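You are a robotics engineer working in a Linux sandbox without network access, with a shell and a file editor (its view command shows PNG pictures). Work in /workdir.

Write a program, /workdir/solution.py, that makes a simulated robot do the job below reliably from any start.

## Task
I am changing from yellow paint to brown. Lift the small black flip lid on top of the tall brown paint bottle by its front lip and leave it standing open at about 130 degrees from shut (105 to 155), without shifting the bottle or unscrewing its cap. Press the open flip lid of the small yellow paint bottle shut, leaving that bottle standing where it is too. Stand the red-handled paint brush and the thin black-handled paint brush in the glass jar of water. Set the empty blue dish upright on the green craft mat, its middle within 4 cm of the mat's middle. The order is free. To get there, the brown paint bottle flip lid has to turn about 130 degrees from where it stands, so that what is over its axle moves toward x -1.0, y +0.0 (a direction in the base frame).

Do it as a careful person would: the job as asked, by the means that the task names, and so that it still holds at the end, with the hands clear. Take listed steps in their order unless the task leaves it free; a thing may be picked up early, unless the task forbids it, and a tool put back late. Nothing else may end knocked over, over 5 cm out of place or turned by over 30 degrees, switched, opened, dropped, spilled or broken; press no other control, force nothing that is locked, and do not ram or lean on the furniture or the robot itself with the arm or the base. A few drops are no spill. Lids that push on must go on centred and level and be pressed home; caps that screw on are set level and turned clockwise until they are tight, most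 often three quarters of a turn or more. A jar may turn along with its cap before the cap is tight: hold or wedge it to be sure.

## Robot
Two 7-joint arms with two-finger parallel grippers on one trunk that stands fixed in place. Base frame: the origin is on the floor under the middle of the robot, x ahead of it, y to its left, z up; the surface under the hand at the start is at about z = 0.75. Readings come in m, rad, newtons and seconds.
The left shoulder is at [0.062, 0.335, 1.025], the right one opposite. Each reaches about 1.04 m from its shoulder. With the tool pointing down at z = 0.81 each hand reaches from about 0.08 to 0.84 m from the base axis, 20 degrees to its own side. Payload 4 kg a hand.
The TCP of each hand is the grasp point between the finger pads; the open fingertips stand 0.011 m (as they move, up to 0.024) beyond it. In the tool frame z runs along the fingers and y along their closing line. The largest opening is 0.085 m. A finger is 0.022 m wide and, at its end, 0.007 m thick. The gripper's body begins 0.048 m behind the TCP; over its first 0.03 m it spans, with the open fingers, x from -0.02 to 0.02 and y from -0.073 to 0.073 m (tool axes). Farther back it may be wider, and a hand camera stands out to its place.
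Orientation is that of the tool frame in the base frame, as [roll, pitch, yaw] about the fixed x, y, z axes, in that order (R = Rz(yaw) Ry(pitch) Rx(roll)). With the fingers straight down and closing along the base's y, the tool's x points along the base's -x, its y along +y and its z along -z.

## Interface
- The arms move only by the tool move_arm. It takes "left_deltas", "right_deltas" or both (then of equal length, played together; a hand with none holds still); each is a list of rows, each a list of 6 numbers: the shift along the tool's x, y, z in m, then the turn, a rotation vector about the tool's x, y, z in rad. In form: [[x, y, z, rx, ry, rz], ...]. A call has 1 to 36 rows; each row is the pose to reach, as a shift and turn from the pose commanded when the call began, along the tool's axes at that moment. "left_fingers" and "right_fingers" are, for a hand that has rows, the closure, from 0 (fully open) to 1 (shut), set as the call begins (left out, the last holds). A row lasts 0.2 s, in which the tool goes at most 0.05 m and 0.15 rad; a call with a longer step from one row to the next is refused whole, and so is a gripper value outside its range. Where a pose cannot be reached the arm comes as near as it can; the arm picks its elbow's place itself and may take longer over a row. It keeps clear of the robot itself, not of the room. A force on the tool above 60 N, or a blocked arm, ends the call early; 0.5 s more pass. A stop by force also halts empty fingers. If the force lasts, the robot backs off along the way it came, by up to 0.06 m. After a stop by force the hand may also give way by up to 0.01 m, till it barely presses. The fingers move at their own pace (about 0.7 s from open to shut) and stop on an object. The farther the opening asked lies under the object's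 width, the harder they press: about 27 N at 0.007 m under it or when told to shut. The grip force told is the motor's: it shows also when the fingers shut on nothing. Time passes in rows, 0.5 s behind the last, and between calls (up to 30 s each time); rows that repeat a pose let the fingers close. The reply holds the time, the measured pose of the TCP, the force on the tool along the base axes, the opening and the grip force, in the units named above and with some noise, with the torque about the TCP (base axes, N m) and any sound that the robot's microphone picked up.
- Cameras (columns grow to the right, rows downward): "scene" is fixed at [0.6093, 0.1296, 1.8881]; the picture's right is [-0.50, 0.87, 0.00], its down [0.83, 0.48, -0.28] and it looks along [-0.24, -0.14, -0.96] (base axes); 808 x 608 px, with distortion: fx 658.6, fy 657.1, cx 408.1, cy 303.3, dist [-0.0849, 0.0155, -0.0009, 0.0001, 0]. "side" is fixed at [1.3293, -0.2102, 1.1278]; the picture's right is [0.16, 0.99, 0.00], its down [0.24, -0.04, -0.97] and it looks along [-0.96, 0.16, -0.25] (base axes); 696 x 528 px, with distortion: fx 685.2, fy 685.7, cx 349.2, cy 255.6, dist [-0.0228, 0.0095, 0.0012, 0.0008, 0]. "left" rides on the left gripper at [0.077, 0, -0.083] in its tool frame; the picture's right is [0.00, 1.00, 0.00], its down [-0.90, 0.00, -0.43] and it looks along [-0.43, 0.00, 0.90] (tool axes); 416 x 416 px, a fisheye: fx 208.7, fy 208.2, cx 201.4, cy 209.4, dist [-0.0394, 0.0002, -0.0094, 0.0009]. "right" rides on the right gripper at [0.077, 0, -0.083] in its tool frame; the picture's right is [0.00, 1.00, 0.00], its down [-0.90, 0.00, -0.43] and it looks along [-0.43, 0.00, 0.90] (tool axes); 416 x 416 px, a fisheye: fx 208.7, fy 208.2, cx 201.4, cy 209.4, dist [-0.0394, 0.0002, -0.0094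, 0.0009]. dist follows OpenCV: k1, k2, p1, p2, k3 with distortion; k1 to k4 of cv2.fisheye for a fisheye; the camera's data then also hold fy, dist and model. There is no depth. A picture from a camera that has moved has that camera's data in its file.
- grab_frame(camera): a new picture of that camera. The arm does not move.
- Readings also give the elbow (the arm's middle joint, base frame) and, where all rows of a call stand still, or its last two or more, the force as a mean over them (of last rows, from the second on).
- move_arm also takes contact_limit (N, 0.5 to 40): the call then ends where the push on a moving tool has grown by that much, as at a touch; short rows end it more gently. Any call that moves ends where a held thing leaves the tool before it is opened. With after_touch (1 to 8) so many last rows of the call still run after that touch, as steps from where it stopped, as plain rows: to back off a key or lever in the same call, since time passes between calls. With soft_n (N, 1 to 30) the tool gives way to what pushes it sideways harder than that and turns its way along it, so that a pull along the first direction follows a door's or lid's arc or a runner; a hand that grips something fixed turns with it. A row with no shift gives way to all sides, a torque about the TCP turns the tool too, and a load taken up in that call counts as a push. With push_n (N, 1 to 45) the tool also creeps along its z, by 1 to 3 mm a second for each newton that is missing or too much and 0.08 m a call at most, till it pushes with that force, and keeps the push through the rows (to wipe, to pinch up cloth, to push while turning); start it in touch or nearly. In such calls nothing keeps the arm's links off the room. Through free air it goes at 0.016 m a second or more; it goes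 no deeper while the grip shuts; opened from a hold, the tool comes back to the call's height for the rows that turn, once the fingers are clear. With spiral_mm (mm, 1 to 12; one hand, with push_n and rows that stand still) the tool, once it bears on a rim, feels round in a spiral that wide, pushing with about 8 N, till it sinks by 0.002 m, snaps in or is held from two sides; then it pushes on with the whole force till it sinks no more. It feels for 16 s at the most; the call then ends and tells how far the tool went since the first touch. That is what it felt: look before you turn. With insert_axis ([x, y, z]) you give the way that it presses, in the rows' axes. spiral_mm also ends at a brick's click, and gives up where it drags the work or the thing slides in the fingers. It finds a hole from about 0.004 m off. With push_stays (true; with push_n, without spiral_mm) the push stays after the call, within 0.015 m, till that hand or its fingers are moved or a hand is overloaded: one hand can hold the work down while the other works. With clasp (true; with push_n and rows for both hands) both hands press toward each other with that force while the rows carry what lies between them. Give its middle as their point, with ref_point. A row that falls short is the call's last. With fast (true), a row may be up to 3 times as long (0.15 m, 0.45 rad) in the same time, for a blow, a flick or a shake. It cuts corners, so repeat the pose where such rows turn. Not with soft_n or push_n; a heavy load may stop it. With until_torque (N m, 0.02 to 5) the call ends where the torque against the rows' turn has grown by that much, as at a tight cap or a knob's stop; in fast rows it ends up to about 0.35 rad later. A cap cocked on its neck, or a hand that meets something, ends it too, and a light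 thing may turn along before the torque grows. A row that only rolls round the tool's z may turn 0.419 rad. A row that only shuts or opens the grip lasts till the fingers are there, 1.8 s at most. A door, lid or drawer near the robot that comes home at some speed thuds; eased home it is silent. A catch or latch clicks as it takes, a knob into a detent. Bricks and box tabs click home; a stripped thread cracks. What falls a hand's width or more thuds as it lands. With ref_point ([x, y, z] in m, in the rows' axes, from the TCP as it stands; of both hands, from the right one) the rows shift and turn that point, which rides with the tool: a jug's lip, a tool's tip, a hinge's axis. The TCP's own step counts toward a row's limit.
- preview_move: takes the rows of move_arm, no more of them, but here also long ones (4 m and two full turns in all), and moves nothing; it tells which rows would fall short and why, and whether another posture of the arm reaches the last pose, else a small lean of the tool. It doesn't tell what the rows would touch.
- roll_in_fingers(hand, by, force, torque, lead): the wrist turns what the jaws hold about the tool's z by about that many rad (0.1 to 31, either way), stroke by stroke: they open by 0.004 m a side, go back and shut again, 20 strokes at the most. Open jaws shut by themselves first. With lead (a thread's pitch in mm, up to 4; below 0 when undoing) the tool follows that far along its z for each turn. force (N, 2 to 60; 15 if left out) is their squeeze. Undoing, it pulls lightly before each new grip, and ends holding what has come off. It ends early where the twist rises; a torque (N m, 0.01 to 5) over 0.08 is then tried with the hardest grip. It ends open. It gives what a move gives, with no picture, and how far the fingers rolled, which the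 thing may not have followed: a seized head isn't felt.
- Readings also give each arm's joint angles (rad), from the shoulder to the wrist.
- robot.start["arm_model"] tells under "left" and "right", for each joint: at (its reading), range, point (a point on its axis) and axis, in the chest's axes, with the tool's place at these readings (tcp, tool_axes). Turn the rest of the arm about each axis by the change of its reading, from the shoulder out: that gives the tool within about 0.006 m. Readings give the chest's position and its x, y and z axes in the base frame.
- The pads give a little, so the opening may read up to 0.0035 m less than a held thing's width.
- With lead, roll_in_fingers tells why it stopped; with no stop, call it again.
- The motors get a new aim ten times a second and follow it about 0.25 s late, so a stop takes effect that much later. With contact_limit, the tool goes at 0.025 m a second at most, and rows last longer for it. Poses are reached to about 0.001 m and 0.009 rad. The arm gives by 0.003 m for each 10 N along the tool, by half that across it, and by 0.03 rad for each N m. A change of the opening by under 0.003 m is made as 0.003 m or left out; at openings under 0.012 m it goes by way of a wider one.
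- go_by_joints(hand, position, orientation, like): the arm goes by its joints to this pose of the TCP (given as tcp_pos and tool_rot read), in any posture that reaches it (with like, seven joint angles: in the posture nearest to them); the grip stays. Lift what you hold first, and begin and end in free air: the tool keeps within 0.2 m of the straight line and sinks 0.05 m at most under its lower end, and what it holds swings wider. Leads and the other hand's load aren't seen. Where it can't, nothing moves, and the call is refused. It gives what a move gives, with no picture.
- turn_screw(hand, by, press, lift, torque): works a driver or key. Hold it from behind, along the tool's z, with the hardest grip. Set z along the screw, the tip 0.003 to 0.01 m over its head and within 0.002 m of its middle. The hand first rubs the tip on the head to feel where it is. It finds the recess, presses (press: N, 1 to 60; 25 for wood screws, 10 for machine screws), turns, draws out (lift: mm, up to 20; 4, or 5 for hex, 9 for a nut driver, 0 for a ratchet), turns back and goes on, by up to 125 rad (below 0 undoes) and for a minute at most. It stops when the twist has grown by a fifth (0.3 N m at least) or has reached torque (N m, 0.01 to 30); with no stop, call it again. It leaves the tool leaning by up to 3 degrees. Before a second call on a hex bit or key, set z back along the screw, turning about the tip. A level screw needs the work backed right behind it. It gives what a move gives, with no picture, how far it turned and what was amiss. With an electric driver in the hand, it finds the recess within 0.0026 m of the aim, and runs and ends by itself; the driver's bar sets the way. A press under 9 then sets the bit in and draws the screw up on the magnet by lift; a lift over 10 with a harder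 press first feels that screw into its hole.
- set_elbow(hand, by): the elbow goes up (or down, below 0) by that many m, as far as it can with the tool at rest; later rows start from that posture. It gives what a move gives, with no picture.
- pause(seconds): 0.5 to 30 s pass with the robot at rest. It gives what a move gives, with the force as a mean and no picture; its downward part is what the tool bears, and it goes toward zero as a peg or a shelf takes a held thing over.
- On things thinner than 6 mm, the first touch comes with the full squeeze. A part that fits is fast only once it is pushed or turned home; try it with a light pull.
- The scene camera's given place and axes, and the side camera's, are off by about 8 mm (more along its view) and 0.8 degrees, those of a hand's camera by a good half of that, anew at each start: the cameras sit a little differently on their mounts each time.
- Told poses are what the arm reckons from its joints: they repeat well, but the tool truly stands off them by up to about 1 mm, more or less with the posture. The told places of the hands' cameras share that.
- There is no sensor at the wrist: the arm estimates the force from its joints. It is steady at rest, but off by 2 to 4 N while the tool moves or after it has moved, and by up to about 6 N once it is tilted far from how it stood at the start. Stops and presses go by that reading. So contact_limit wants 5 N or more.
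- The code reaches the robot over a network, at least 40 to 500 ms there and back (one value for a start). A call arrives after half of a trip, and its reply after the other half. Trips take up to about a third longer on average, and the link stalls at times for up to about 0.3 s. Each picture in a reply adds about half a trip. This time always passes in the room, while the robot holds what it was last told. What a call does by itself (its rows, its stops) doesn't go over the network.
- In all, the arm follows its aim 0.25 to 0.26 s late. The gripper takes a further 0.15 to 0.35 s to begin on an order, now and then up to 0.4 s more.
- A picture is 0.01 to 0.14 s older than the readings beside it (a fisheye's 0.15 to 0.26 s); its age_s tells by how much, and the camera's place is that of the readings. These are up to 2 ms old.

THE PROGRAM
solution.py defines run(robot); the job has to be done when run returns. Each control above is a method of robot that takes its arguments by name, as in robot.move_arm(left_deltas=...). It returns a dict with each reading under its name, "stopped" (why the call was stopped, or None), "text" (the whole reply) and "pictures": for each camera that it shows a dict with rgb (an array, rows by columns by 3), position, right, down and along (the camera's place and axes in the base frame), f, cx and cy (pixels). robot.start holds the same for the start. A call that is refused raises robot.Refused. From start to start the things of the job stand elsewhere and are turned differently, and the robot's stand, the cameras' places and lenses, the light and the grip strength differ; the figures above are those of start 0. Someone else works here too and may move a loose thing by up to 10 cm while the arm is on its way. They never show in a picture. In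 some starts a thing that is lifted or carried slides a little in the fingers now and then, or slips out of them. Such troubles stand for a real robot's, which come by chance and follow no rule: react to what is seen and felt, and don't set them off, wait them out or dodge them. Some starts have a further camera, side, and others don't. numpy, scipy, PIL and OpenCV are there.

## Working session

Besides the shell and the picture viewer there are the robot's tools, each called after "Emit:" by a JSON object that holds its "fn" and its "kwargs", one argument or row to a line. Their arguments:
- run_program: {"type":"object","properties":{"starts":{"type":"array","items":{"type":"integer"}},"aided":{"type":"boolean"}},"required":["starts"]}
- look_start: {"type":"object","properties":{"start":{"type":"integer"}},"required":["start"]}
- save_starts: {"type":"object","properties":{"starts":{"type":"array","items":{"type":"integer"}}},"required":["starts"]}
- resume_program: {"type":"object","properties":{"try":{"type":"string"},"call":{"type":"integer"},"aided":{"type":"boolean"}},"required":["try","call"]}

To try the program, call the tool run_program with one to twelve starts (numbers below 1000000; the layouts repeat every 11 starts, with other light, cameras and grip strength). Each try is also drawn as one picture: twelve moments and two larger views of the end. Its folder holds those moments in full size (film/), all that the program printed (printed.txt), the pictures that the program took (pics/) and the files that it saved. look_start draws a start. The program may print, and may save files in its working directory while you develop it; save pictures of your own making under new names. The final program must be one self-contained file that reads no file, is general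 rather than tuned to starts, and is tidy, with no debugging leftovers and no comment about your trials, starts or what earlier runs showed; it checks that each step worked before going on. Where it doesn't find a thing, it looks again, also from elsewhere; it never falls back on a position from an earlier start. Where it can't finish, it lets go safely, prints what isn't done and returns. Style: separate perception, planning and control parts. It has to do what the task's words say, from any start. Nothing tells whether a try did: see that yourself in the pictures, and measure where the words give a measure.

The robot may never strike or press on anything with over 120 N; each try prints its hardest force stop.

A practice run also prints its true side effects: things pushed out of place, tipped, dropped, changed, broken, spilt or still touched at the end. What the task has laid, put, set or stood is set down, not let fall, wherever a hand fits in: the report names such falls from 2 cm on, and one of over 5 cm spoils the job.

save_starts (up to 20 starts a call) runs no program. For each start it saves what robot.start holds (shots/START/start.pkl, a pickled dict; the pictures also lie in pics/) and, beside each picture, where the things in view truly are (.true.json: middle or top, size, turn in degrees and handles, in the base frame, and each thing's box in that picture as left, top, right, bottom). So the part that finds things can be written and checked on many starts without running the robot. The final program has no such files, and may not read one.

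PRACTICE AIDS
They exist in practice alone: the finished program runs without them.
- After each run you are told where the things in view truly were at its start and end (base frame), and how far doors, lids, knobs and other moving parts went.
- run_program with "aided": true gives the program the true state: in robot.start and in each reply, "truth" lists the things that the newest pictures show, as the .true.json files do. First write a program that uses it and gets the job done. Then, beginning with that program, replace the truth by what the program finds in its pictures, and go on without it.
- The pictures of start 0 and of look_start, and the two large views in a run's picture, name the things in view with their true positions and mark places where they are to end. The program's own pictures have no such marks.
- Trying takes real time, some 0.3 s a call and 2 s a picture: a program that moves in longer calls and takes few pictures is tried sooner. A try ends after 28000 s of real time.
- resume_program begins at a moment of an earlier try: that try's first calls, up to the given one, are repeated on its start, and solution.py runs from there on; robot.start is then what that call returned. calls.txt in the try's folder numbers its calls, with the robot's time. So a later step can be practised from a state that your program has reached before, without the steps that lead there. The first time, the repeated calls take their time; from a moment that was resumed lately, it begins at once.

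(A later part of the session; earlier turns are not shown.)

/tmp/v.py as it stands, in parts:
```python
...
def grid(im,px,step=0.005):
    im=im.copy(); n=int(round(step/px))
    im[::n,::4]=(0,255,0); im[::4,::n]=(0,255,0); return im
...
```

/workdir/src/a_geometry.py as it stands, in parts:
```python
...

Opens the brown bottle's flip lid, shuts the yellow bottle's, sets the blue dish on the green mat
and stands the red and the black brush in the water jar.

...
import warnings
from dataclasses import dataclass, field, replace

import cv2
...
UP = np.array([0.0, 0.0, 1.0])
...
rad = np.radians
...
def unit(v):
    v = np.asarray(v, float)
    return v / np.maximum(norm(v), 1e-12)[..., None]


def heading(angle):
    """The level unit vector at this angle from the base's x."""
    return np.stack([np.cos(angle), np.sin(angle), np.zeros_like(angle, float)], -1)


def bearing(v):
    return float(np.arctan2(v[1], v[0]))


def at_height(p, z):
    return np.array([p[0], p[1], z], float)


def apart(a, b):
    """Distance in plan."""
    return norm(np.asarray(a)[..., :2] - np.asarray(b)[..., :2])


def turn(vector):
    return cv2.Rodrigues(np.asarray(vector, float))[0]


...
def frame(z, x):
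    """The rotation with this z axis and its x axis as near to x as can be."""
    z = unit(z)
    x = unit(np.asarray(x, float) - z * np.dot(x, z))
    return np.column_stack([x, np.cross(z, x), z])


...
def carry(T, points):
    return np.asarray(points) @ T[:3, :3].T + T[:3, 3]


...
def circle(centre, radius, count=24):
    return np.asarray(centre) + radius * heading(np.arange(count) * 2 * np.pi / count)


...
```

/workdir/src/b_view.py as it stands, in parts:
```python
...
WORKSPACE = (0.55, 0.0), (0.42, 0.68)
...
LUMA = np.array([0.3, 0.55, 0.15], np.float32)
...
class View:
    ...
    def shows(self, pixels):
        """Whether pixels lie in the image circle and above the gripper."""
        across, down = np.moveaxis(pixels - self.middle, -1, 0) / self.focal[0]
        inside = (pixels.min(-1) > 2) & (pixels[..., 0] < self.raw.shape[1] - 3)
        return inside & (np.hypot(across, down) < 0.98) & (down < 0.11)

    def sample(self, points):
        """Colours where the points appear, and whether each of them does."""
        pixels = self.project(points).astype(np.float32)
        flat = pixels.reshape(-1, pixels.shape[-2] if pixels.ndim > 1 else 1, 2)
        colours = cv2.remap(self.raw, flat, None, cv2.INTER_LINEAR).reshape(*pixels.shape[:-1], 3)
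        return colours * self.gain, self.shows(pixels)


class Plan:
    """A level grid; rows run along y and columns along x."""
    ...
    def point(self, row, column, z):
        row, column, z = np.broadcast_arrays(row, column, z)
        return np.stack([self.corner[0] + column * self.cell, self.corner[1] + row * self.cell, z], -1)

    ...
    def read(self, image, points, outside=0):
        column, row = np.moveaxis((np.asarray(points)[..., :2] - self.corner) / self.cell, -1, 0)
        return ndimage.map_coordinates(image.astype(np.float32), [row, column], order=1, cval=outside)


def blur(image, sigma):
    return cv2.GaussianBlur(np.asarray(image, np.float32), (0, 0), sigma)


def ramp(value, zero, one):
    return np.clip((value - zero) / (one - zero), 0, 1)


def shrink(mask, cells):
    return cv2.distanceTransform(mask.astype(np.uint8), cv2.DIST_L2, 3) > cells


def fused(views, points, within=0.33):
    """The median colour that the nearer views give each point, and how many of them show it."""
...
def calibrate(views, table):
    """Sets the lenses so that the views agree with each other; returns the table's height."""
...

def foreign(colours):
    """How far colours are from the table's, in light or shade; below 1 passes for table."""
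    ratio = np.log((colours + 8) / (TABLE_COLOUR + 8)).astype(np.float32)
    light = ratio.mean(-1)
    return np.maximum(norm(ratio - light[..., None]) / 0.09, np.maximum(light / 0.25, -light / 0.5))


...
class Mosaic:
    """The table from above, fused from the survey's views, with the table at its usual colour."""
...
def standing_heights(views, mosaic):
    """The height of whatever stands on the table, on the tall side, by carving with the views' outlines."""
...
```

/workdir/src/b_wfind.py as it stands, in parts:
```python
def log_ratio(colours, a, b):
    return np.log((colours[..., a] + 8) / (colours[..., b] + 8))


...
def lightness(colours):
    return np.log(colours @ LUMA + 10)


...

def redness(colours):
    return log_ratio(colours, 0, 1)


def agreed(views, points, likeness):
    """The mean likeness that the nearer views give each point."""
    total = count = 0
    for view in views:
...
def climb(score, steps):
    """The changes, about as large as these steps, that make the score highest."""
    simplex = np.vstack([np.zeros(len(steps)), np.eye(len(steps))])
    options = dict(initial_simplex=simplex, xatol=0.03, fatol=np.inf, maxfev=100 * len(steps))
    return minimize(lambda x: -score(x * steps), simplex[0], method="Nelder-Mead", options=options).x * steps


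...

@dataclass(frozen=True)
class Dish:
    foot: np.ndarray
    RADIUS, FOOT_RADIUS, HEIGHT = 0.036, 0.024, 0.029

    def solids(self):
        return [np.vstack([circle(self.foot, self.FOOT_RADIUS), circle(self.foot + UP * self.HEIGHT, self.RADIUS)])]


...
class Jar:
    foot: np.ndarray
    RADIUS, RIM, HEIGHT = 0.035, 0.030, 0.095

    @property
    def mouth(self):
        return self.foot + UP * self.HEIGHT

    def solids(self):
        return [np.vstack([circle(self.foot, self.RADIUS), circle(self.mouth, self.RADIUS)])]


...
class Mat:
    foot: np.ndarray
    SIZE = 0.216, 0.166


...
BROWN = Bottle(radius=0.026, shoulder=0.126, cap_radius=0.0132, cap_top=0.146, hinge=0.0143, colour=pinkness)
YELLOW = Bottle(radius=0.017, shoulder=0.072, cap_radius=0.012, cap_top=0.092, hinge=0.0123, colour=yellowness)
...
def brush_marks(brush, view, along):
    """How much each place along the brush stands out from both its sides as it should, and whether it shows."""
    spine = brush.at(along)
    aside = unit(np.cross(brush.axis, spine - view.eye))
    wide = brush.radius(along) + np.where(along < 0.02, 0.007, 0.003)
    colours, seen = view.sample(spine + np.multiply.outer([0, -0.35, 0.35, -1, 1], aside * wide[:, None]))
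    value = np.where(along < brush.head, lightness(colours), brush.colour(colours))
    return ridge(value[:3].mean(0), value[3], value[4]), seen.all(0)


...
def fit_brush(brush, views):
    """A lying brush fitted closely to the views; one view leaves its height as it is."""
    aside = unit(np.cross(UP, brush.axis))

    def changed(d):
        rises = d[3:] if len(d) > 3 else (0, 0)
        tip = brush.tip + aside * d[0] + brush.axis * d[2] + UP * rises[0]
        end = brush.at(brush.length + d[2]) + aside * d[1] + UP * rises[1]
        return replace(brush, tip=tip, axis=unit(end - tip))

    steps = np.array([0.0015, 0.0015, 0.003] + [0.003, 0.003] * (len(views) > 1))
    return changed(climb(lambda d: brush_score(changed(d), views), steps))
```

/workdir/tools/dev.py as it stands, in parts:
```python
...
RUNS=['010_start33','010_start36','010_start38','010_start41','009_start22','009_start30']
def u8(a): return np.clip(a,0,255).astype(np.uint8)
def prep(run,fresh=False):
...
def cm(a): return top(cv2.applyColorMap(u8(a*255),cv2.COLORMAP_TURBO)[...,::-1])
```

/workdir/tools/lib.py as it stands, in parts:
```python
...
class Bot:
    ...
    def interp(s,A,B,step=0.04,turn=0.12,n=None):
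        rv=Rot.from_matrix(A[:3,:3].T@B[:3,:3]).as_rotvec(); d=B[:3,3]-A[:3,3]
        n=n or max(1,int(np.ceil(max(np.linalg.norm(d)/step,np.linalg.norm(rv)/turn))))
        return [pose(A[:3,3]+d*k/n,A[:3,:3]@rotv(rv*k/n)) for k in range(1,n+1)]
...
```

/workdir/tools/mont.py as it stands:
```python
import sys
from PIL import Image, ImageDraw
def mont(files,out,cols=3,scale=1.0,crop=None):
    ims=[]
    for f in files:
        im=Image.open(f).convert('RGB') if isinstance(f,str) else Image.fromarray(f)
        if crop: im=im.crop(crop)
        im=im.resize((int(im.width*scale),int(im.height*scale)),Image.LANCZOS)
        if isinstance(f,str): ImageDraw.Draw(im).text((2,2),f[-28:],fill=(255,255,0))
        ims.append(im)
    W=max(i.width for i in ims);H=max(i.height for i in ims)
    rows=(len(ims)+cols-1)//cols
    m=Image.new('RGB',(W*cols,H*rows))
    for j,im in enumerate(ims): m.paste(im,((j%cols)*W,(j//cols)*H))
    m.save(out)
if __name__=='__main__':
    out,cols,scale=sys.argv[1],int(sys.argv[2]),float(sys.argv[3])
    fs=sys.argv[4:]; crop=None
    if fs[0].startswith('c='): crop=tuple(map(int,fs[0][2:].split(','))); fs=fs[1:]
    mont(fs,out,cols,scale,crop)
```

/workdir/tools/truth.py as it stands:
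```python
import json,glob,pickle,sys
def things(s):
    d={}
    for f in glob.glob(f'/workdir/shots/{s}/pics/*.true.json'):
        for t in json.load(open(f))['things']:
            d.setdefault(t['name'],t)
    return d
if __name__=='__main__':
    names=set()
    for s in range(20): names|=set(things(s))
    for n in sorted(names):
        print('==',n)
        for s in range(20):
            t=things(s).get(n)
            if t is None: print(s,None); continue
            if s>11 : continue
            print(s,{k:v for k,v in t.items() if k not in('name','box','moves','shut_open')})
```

View /workdir/view/m.png

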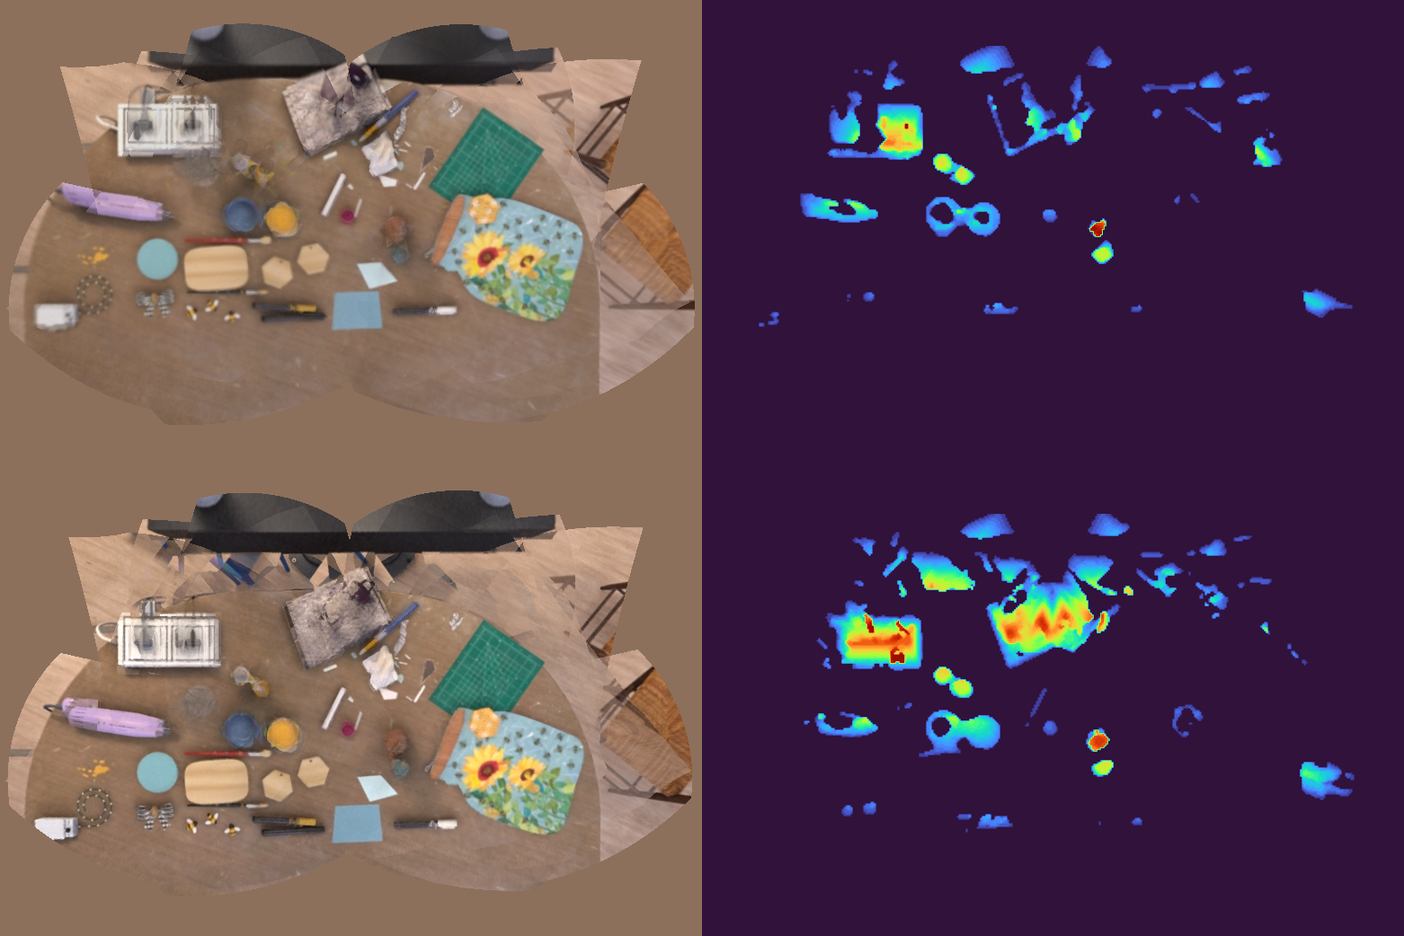

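```bash
cd /workdir; python3 - <<'E'
import re
s=open('src/b_wfind.py').read()
s=re.sub(r'\n    find_\w+\.score = .*','',s)
i=s.index('@dataclass(frozen=True)\nclass Brush:')
open('src/b_wfind.py','w').write(s[:i])
s=open('src/b_view.py').read()
s=s.replace('''def foreign(colours):
    """How far colours are from the table's, in light or shade; below 1 passes for table."""''','''def foreign(colours, shade=0.5):
    """How far colours are from the table's, in light or shade; below 1 passes for table."""''').replace("-light / 0.5))","-light / shade))")
open('src/b_view.py','w').write(s+'\n')
s=open('src/b_wfind.py').read()
s=s.replace('''def redness(colours):
    return log_ratio(colours, 0, 1)
''','''def redness(colours):
    return log_ratio(colours, 0, 1)


def lack_of_red(colours):
    return -np.log(colours[..., 0] + 10)
''')
s=s.replace('''    RADIUS, FOOT_RADIUS, HEIGHT = 0.036, 0.024, 0.029

    def solids(self):
        return [np.vstack([circle(self.foot, self.FOOT_RADIUS), circle(self.foot + UP * self.HEIGHT, self.RADIUS)])]''','''    radius, FOOT_RADIUS, HEIGHT = 0.036, 0.024, 0.029

    def solids(self):
        return [np.vstack([circle(self.foot, self.FOOT_RADIUS), circle(self.foot + UP * self.HEIGHT, self.radius)])]''')
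s=s.replace("RADIUS, RIM, HEIGHT = 0.035, 0.030, 0.095","radius, RIM, HEIGHT, FLOOR = 0.035, 0.030, 0.095, 0.007").replace("circle(self.foot, self.RADIUS), circle(self.mouth, self.RADIUS)","circle(self.foot, self.radius), circle(self.mouth, self.radius)")
s=s.replace('''    SIZE = 0.216, 0.166
''','''    SIZE, HEIGHT = (0.216, 0.166), 0.002

    def solids(self):
        return []
''')
open('src/b_wfind.py','w').write(s)
s=open('src/a_geometry.py').read()
s=s.replace("from dataclasses import dataclass, field, replace\n","from dataclasses import dataclass, replace\nfrom functools import partial\n")
open('src/a_geometry.py','w').write(s+'\n')
E
cat > src/b_xbrush.py <<'E'
@dataclass(frozen=True)
class Brush:
    """A paint brush, or an array of guesses at one; axis runs from the bristles' tip to the handle's end."""
    length: float
    head: float
    thick: float
    thin: float
    colour: object
    tip: np.ndarray = None
    axis: np.ndarray = None
    LYING = 0.004

    @property
    def foot(self):
        return self.at(self.length / 2)

    def at(self, along):
        return self.tip + np.asarray(along)[..., None] * self.axis

    def girth(self, along):
        """The radius at this distance from the tip."""
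        return np.interp(along, [self.head + 0.02, self.length], [self.thick / 2, self.thin / 2])

    def moved(self, T):
        return replace(self, tip=carry(T, self.tip), axis=T[:3, :3] @ self.axis)

    def solids(self):
        across = frame(self.axis, [0.3, 0.5, 0.8]).T
        return [np.vstack([self.at(end) + circle(np.zeros(3), self.girth(end), 4) @ across for end in (0, self.length)])]


RED = Brush(length=0.19, head=0.05, thick=0.010, thin=0.005, colour=redness)
BLACK = Brush(length=0.18, head=0.05, thick=0.0075, thin=0.0035, colour=lack_of_red)


def ridge(middle, one_side, other_side):
    return np.tanh((middle - np.maximum(one_side, other_side)) / 0.2)


def brush_marks(brush, view, along):
    """How much each place along the brush stands out from both its sides as it should, and whether it shows."""
    spine = brush.at(along)
    aside = unit(np.cross(brush.axis, spine - view.eye))
    wide = brush.girth(along) + np.where(along < 0.02, 0.007, 0.003)
    colours, seen = view.sample(spine + np.multiply.outer([0, -0.35, 0.35, -1, 1], aside * wide[:, None]))
    value = np.where(along < brush.head, lightness(colours), brush.colour(colours))
    return ridge(value[:3].mean(0), value[3], value[4]), seen.all(0)


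def brush_score(brush, views, start=0.002, step=0.002):
    along = np.arange(start, brush.length, step)
    return np.mean([np.mean(np.multiply(*brush_marks(brush, view, along)), -1) for view in views], 0)


def spot_brush(kind, views, plan, z):
    """(score, brush) for the best thin level bar of the handle's colour that runs on into a light head."""
    colours, count = fused(views, plan.points(z))
    shown = shrink(count >= min(len(views), 2), 6)
    layers = blur(np.dstack([kind.colour(colours), lightness(colours), ramp(colours @ LUMA, 200, 160), shown]), 0.7)
    side = int(np.hypot(*plan.shape))
    handle, head = int((kind.length - kind.head) / plan.cell), int(kind.head / plan.cell)
    flank, found = round((kind.thick / 2 + 0.003) / plan.cell), []
    for angle in rad(np.arange(0, 180, 2)):
        R = turn([0, 0, angle])[:2, :2]
        warp = np.column_stack([R, np.array(plan.shape[::-1]) / 2 - R @ [side / 2, side / 2]])
        turned = cv2.warpAffine(layers, warp, (side, side), flags=cv2.INTER_LINEAR | cv2.WARP_INVERSE_MAP)
        sides = np.roll(turned, flank, 0), np.roll(turned, -flank, 0)
        marks = ridge(turned, *sides) * np.minimum(*sides)[..., 3:]
        marks[..., 0] *= 0.5 + 0.5 * np.maximum(*sides)[..., 2]
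        bars = [cv2.blur(marks[..., i], (size, 1)) for i, size in enumerate((handle, head))]
        for way in (1, -1):
            score = np.roll(bars[0], -way * ((handle + head) // 2), 1) * (0.25 + np.maximum(bars[1], 0))
            row, column = np.unravel_index(score.argmax(), score.shape)
            x, y = warp @ [column - way * head / 2, row, 1]
            found.append((score[row, column], replace(kind, tip=plan.point(y, x, z), axis=way * heading(angle))))
    return max(found, key=lambda option: option[0])


def find_brush(kind, views, table, centre, reach):
    """A brush that lies on the table or on something low."""
    plan = Plan(centre, np.add(reach, kind.length / 4), 0.0015)
    for rise in (Brush.LYING, 0.015, 0.03):
        score, brush = spot_brush(kind, views, plan, table + rise)
        if score > 0.2:
            brush = fit_brush(brush, [view for view in views if apart(view.eye, brush.foot) < 0.25] or views)
            if brush.at([0, kind.length])[:, 2].max() > table + 0.011:
                return brush
            return replace(brush, tip=at_height(brush.tip, table + Brush.LYING), axis=heading(bearing(brush.axis)))
    return None


def fit_brush(brush, views):
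    """A lying brush fitted closely to the views; one view leaves its height as it is."""
    aside = unit(np.cross(UP, brush.axis))

    def changed(d):
        rises = d[3:] if len(d) > 3 else (0, 0)
        tip = brush.tip + aside * d[0] + brush.axis * d[2] + UP * rises[0]
        end = brush.at(brush.length + d[2]) + aside * d[1] + UP * rises[1]
        return replace(brush, tip=tip, axis=unit(end - tip))

    steps = np.array([0.0015, 0.0015, 0.003] + [0.003, 0.003] * (len(views) > 1))
    return changed(climb(lambda d: brush_score(changed(d), views), steps))


def find_standing(kind, views, jar):
    """A brush that stands on the jar's floor and leans on its rim."""
    floor, start = jar.foot + UP * Jar.FLOOR, kind.head + 0.02
    lean, skew, out = (grid.reshape(-1, 1) for grid in np.meshgrid(
        rad(np.arange(0, 360, 3)), rad(np.arange(-60, 61, 10)), (0.008, 0.017, 0.025)))
    tips = floor - heading(lean + skew) * out[..., None]
    crossings = jar.mouth + heading(lean) * (Jar.RIM - 0.006)
    best = brush_score(replace(kind, tip=tips, axis=unit(crossings - tips)), views, start, 0.004).argmax()

    def changed(d):
        tip = tips[best, 0] + [*d[:2], 0]
        return replace(kind, tip=tip, axis=unit(crossings[best, 0] + [*d[2:], 0] - tip))

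    brush = changed(climb(lambda d: brush_score(changed(d), views, start), np.array([0.003, 0.003, 0.001, 0.001])))
    return brush if brush_score(brush, views, start) > 0.35 and apart(brush.tip, floor) < Jar.radius else None


def finger_room(brush, views, along):
    """For each place along a lying brush, the bare width left and right of it over a finger's breadth."""
    run, off = np.arange(-0.02, brush.length + 0.02, 0.001), np.arange(0.0015, 0.025, 0.0005)
    aside, rooms = unit(np.cross(UP, brush.axis)), []
    for side in (1, -1):
        points = brush.at(run)[:, None] + side * aside * (brush.girth(run)[:, None] + off)[..., None]
        taken = blur(foreign(fused(views, points)[0], shade=0.85), 1) > 1
        taken[:, :3] &= taken[:, 3:4]
        taken[:, -1] = True
        room = ndimage.median_filter(off[taken.argmax(1)], 3)
        rooms.append(np.interp(along, run, ndimage.minimum_filter1d(room, 25)))
    return np.array(rooms)


FINDERS = {
    "yellow bottle": partial(find_bottle, YELLOW), "brown bottle": partial(find_bottle, BROWN),
    "dish": find_dish, "mat": find_mat, "jar": find_jar,
    "red brush": partial(find_brush, RED), "black brush": partial(find_brush, BLACK),
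}


class Scene:
    """What is known of the table: the job's things by name, and everything else as clutter."""

    def __init__(self, views, table):
        self.table = calibrate(views, table)
        self.mosaic = Mosaic(views, self.table)
        self.things = {name: finder(views, self.table, *WORKSPACE) for name, finder in FINDERS.items()}
        plan, heights = standing_heights(views, self.mosaic)
        floor = plan.points(self.table)
        for thing in self.things.values():
            if hasattr(thing, "radius"):
                heights[apart(floor, thing.foot) < thing.radius + 0.008] = 0
        self.clutter = np.vstack([floor[heights > level] + UP * level for level in np.arange(0.004, 0.18, 0.006)])
        bare = (blur(foreign(self.mosaic.colours), 1) < 0.9) & (self.mosaic.count > 2)
        self.elbow_room = cv2.distanceTransform(bare.astype(np.uint8), cv2.DIST_L2, 5) * self.mosaic.plan.cell

    def surfaces(self, without):
        """Points on everything that stands on the table but the one thing."""
        solids = [solid for name, thing in self.things.items() if thing and name != without for solid in thing.solids()]
        return np.vstack([self.clutter] + [np.linspace(*np.split(solid, 2), 40).reshape(-1, 3) for solid in solids])

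    def bare_round(self, points):
        """How far the bare table reaches round these points."""
        return self.mosaic.plan.read(self.elbow_room, points)


E
cat > /tmp/v2.py <<'E'
exec(open('/workdir/tools/dev.py').read())
for run in RUNS:
    V,S,M,tr,tb=prep(run); T=_things(int(run[9:])%11); T={**tr,**T}; C=lambda n:np.array(T[n]['centre']); print(run)
    for k,n,i in((RED,'flat paint brush',1),(BLACK,'round paint brush',0)):
        t0=time.time(); b=find_brush(k,S,tb,*WORKSPACE); low=[v for v in V if 'low' in v.tag]; low=low[i if run[2]=='0' else 1-i]
        if b is None: print('none'); continue
        f=fit_brush(b,[low]); A=np.array([0.03,0.04,0.05,0.06,0.12,0.13,0.14,0.15,0.16])
        print(' ',n[:4],((b.foot-C(n))*1000).round(1),((f.foot-C(n))*1000).round(1),'%.2f %.2f %.1fs'%(brush_score(b,[low]),brush_score(f,[low]),time.time()-t0))
        near=[v for v in S if apart(v.eye,b.foot)<0.2]
        print('     ',(finger_room(b,near,A)*1000).round().astype(int).tolist()); print('     ',(finger_room(f,[low],A)*1000).round().astype(int).tolist())
E
python3 /tmp/v2.py
```

```text
010_start33
  flat [ 0.4 -1.1  1.2] [ 0.8 -2.6  1.2] 0.94 0.95 10.4s
      [[24, 24, 13, 2, 2, 2, 2, 2, 2], [2, 2, 2, 2, 2, 2, 2, 2, 2]]
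      [[24, 24, 9, 2, 2, 2, 2, 2, 2], [21, 15, 2, 2, 2, 2, 2, 2, 2]]
  roun [-0.7 -1.4  1.2] [ 1.3 -0.3  1.2] 0.51 0.67 10.3s
      [[2, 2, 2, 24, 13, 13, 14, 24, 24], [24, 14, 2, 2, 2, 2, 2, 2, 2]]
      [[2, 2, 2, 2, 9, 9, 10, 24, 24], [24, 17, 2, 2, 2, 2, 2, 2, 2]]
010_start36
  flat [ 0.5 -0.5 -0. ] [ 0.5 -1.6 -0. ] 0.94 0.94 10.8s
      [[24, 24, 2, 2, 2, 2, 2, 2, 2], [8, 5, 2, 2, 2, 2, 2, 2, 2]]
      [[24, 19, 9, 2, 2, 2, 2, 2, 2], [2, 16, 2, 2, 2, 2, 2, 2, 2]]
  roun [-1.3 -0.3 -0. ] [ 0.7 -1.3 -0. ] 0.57 0.84 10.4s
      [[2, 2, 2, 2, 15, 15, 16, 24, 24], [24, 9, 2, 2, 2, 2, 2, 2, 2]]
      [[2, 2, 2, 2, 12, 12, 13, 24, 24], [15, 14, 2, 2, 2, 2, 2, 2, 2]]
010_start38
  flat [ 1.1 -1.2  1.3] [ 1.5 -2.6  1.3] 0.95 0.96 10.4s
      [[24, 24, 13, 2, 2, 2, 2, 2, 2], [12, 9, 2, 2, 2, 2, 2, 2, 2]]
      [[24, 24, 7, 2, 2, 2, 2, 2, 2], [2, 15, 2, 2, 2, 2, 2, 2, 2]]
  roun [-0.4 -2.   1.3] [ 1.9 -1.6  1.3] 0.37 0.78 9.9s
      [[2, 2, 2, 2, 15, 15, 15, 24, 24], [24, 13, 7, 6, 2, 2, 2, 2, 2]]
      [[2, 2, 2, 2, 10, 10, 12, 24, 24], [24, 14, 2, 2, 2, 2, 2, 2, 2]]
010_start41
  flat [ 0.1 -1.6  0.5] [ 0.2 -1.6  0.5] 0.92 0.93 10.7s
      [[24, 24, 13, 2, 2, 2, 2, 2, 2], [2, 2, 2, 2, 2, 2, 2, 2, 2]]
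      [[24, 23, 8, 2, 2, 2, 2, 2, 2], [2, 15, 2, 2, 2, 2, 2, 2, 2]]
  roun [-1.4 -2.1  0.5] [ 0.4 -2.5  0.5] 0.56 0.77 10.1s
      [[2, 2, 2, 2, 15, 15, 15, 24, 24], [24, 13, 2, 2, 2, 2, 2, 2, 2]]
      [[2, 2, 2, 2, 10, 10, 10, 24, 24], [19, 15, 2, 2, 2, 2, 2, 2, 2]]
009_start22
  flat [-0.8 -1.1  0.1] [-0.  -1.5  0.1] 0.93 0.95 9.9s
      [[24, 24, 9, 2, 2, 2, 2, 2, 2], [15, 12, 2, 2, 2, 2, 2, 2, 2]]
      [[24, 24, 11, 2, 2, 2, 2, 2, 2], [2, 2, 2, 2, 2, 2, 2, 2, 2]]
  roun [-1.6 -1.   0.1] [-1.3 -2.4  0.1] 0.83 0.84 9.9s
      [[2, 2, 2, 24, 12, 12, 13, 24, 24], [24, 14, 2, 2, 2, 2, 2, 2, 2]]
      [[2, 2, 24, 24, 13, 13, 13, 24, 24], [24, 13, 2, 2, 2, 2, 2, 2, 2]]
009_start30
  flat [ 0.2 -0.3  0.8] [ 0.5 -1.4  0.8] 0.93 0.94 10.0s
      [[24, 24, 14, 2, 2, 2, 2, 2, 2], [12, 10, 2, 2, 2, 2, 2, 2, 2]]
      [[24, 24, 9, 2, 2, 2, 2, 2, 2], [2, 8, 2, 2, 2, 2, 2, 2, 2]]
  roun [-1.7 -0.8  0.8] [-0.7 -0.6  0.8] 0.57 0.72 10.2s
      [[2, 2, 2, 24, 16, 16, 16, 24, 24], [24, 14, 9, 6, 2, 2, 2, 2, 2]]
      [[2, 2, 2, 2, 14, 14, 14, 24, 24], [24, 15, 9, 6, 2, 2, 2, 2, 3]]
```

```bash
cd /workdir; cat > /tmp/v3.py <<'E'
exec(open('/workdir/tools/dev.py').read())
ims=[]; out={}
for run in RUNS[:2]+RUNS[4:5]:
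    V,S,M,tr,tb=prep(run); T=_things(int(run[9:])%11); T={**tr,**T}; C=lambda n:np.array(T[n]['centre'])
    for k,n,i in((RED,'flat paint brush',1),(BLACK,'round paint brush',0)):
        b=find_brush(k,S,tb,C(n),0.1); low=[v for v in V if 'low' in v.tag]; low=low[i if run[2]=='0' else 1-i]
        f=fit_brush(b,[low]); near=[v for v in S if apart(v.eye,b.foot)<0.2]
        row=[]
        for br,vs in((b,near),(f,[low])):
            run_=np.arange(-0.01,0.2,0.0005); off=np.arange(-0.03,0.03,0.0005); aside=unit(np.cross(UP,br.axis))
            P=br.at(run_)[None]+aside*off[:,None,None]
            c=fused(vs,P)[0]; row+=[u8(c),cm(foreign(c,0.85).T/2)]
        ims+=row
mont(ims,'/workdir/view/m.png',4,0.9)
E
python3 /tmp/v3.py
```

```text
(no output)
```

View /workdir/view/m.png

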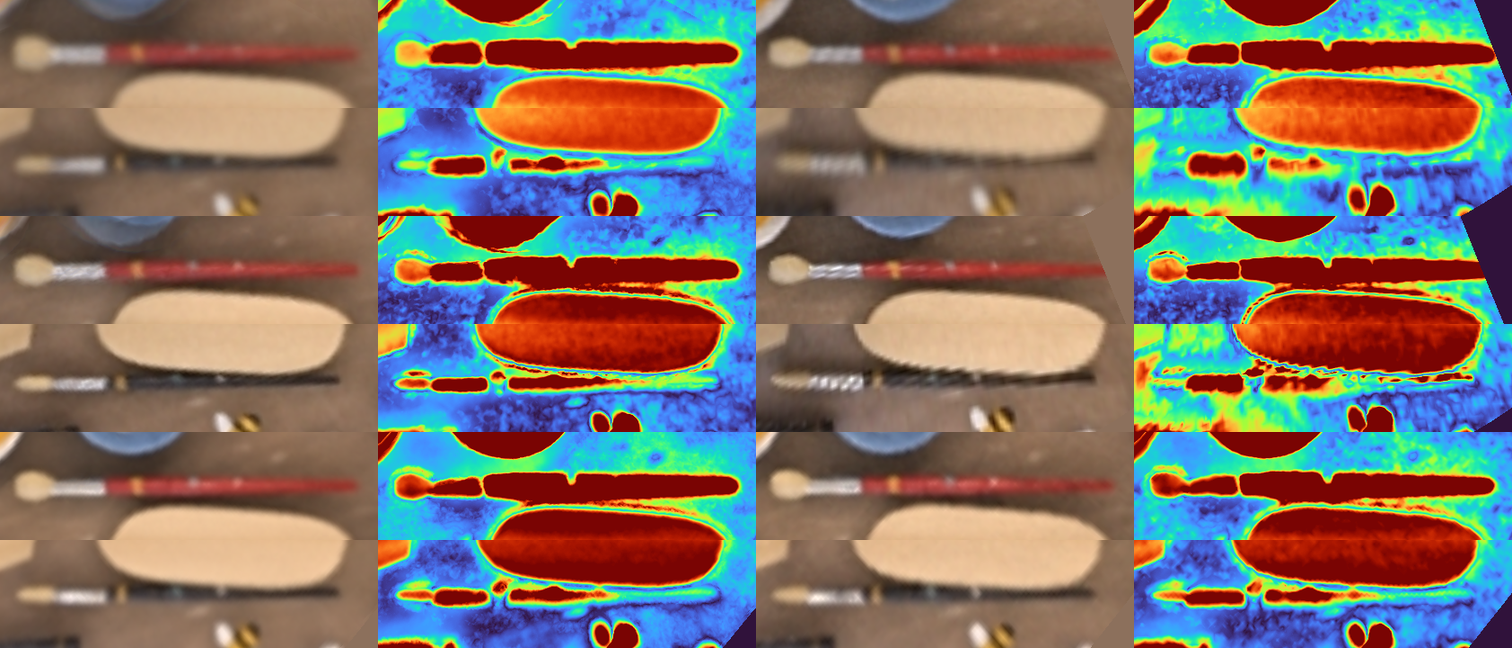

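```bash
cd /workdir; python3 - <<'E'
s=open('src/b_view.py').read()
s=s.replace("def foreign(colours, shade=0.5):","def foreign(colours, tint=0.09, shade=0.5):").replace("light[..., None]) / 0.09,","light[..., None]) / tint,")
open('src/b_view.py','w').write(s)
s=open('src/b_xbrush.py').read()
s=s.replace('''    aside, rooms = unit(np.cross(UP, brush.axis)), []
''','''    aside, rooms = unit(np.cross(UP, brush.axis)), []
    bleeding = np.interp(off, [0.003, 0.009], [1.0, 0.25])
''').replace("shade=0.85), 1) > 1","tint=bleeding, shade=1.3), 1) > 1")
open('src/b_xbrush.py','w').write(s)
E
sed -i 's/find_brush(k,S,tb,\*WORKSPACE)/find_brush(k,S,tb,C(n),0.1)/' /tmp/v2.py; python3 /tmp/v2.py | grep -v '^  [fr]'
```

```text
010_start33
      [[24, 24, 13, 10, 8, 10, 10, 11, 12], [19, 15, 15, 15, 24, 24, 24, 24, 24]]
      [[24, 24, 13, 9, 9, 10, 10, 12, 12], [24, 18, 13, 12, 24, 24, 24, 24, 24]]
      [[24, 24, 24, 24, 16, 17, 17, 24, 24], [24, 14, 8, 6, 2, 2, 2, 2, 3]]
      [[24, 24, 24, 24, 12, 13, 13, 24, 24], [24, 17, 11, 8, 2, 2, 2, 2, 2]]
010_start36
      [[24, 24, 14, 10, 9, 10, 10, 12, 12], [13, 9, 9, 9, 24, 24, 24, 24, 24]]
      [[24, 24, 14, 9, 9, 10, 10, 12, 13], [24, 18, 14, 12, 24, 24, 24, 24, 24]]
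      [[24, 24, 24, 24, 16, 18, 18, 24, 24], [24, 12, 7, 5, 2, 2, 2, 2, 2]]
      [[24, 24, 24, 24, 14, 14, 14, 24, 24], [24, 14, 8, 5, 2, 2, 2, 2, 2]]
010_start38
      [[24, 24, 13, 9, 9, 10, 10, 12, 12], [14, 12, 12, 12, 24, 24, 24, 24, 24]]
      [[24, 24, 13, 9, 9, 10, 10, 12, 13], [24, 17, 13, 12, 24, 24, 24, 24, 24]]
      [[24, 24, 24, 24, 16, 17, 17, 24, 24], [24, 13, 8, 6, 2, 2, 2, 2, 2]]
      [[24, 24, 24, 24, 12, 14, 14, 24, 24], [24, 14, 9, 6, 2, 2, 2, 2, 2]]
010_start41
      [[24, 24, 13, 10, 9, 10, 10, 12, 13], [18, 12, 11, 11, 24, 24, 24, 24, 24]]
      [[24, 24, 14, 9, 8, 9, 10, 11, 12], [24, 18, 14, 12, 24, 24, 24, 24, 24]]
      [[24, 24, 24, 24, 16, 18, 18, 24, 24], [24, 13, 8, 5, 2, 2, 2, 2, 2]]
      [[24, 24, 24, 24, 12, 12, 12, 24, 24], [24, 15, 9, 6, 2, 2, 2, 2, 2]]
009_start22
      [[24, 24, 13, 9, 9, 10, 10, 12, 12], [17, 13, 12, 12, 24, 24, 24, 24, 24]]
      [[24, 24, 13, 8, 8, 10, 10, 11, 12], [18, 14, 12, 12, 24, 24, 24, 24, 24]]
      [[24, 24, 24, 24, 14, 15, 15, 24, 24], [24, 15, 9, 6, 2, 2, 2, 2, 2]]
      [[24, 24, 24, 24, 13, 15, 15, 24, 24], [24, 13, 8, 6, 2, 2, 2, 2, 2]]
009_start30
      [[24, 24, 14, 10, 9, 10, 11, 12, 13], [17, 12, 12, 12, 24, 24, 24, 24, 24]]
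      [[24, 24, 14, 10, 10, 10, 12, 13, 14], [16, 10, 8, 8, 24, 24, 24, 24, 24]]
      [[24, 24, 24, 24, 16, 18, 18, 24, 24], [24, 14, 9, 6, 2, 2, 2, 2, 3]]
      [[24, 24, 24, 24, 16, 16, 16, 24, 24], [24, 14, 8, 6, 2, 2, 2, 2, 3]]
```

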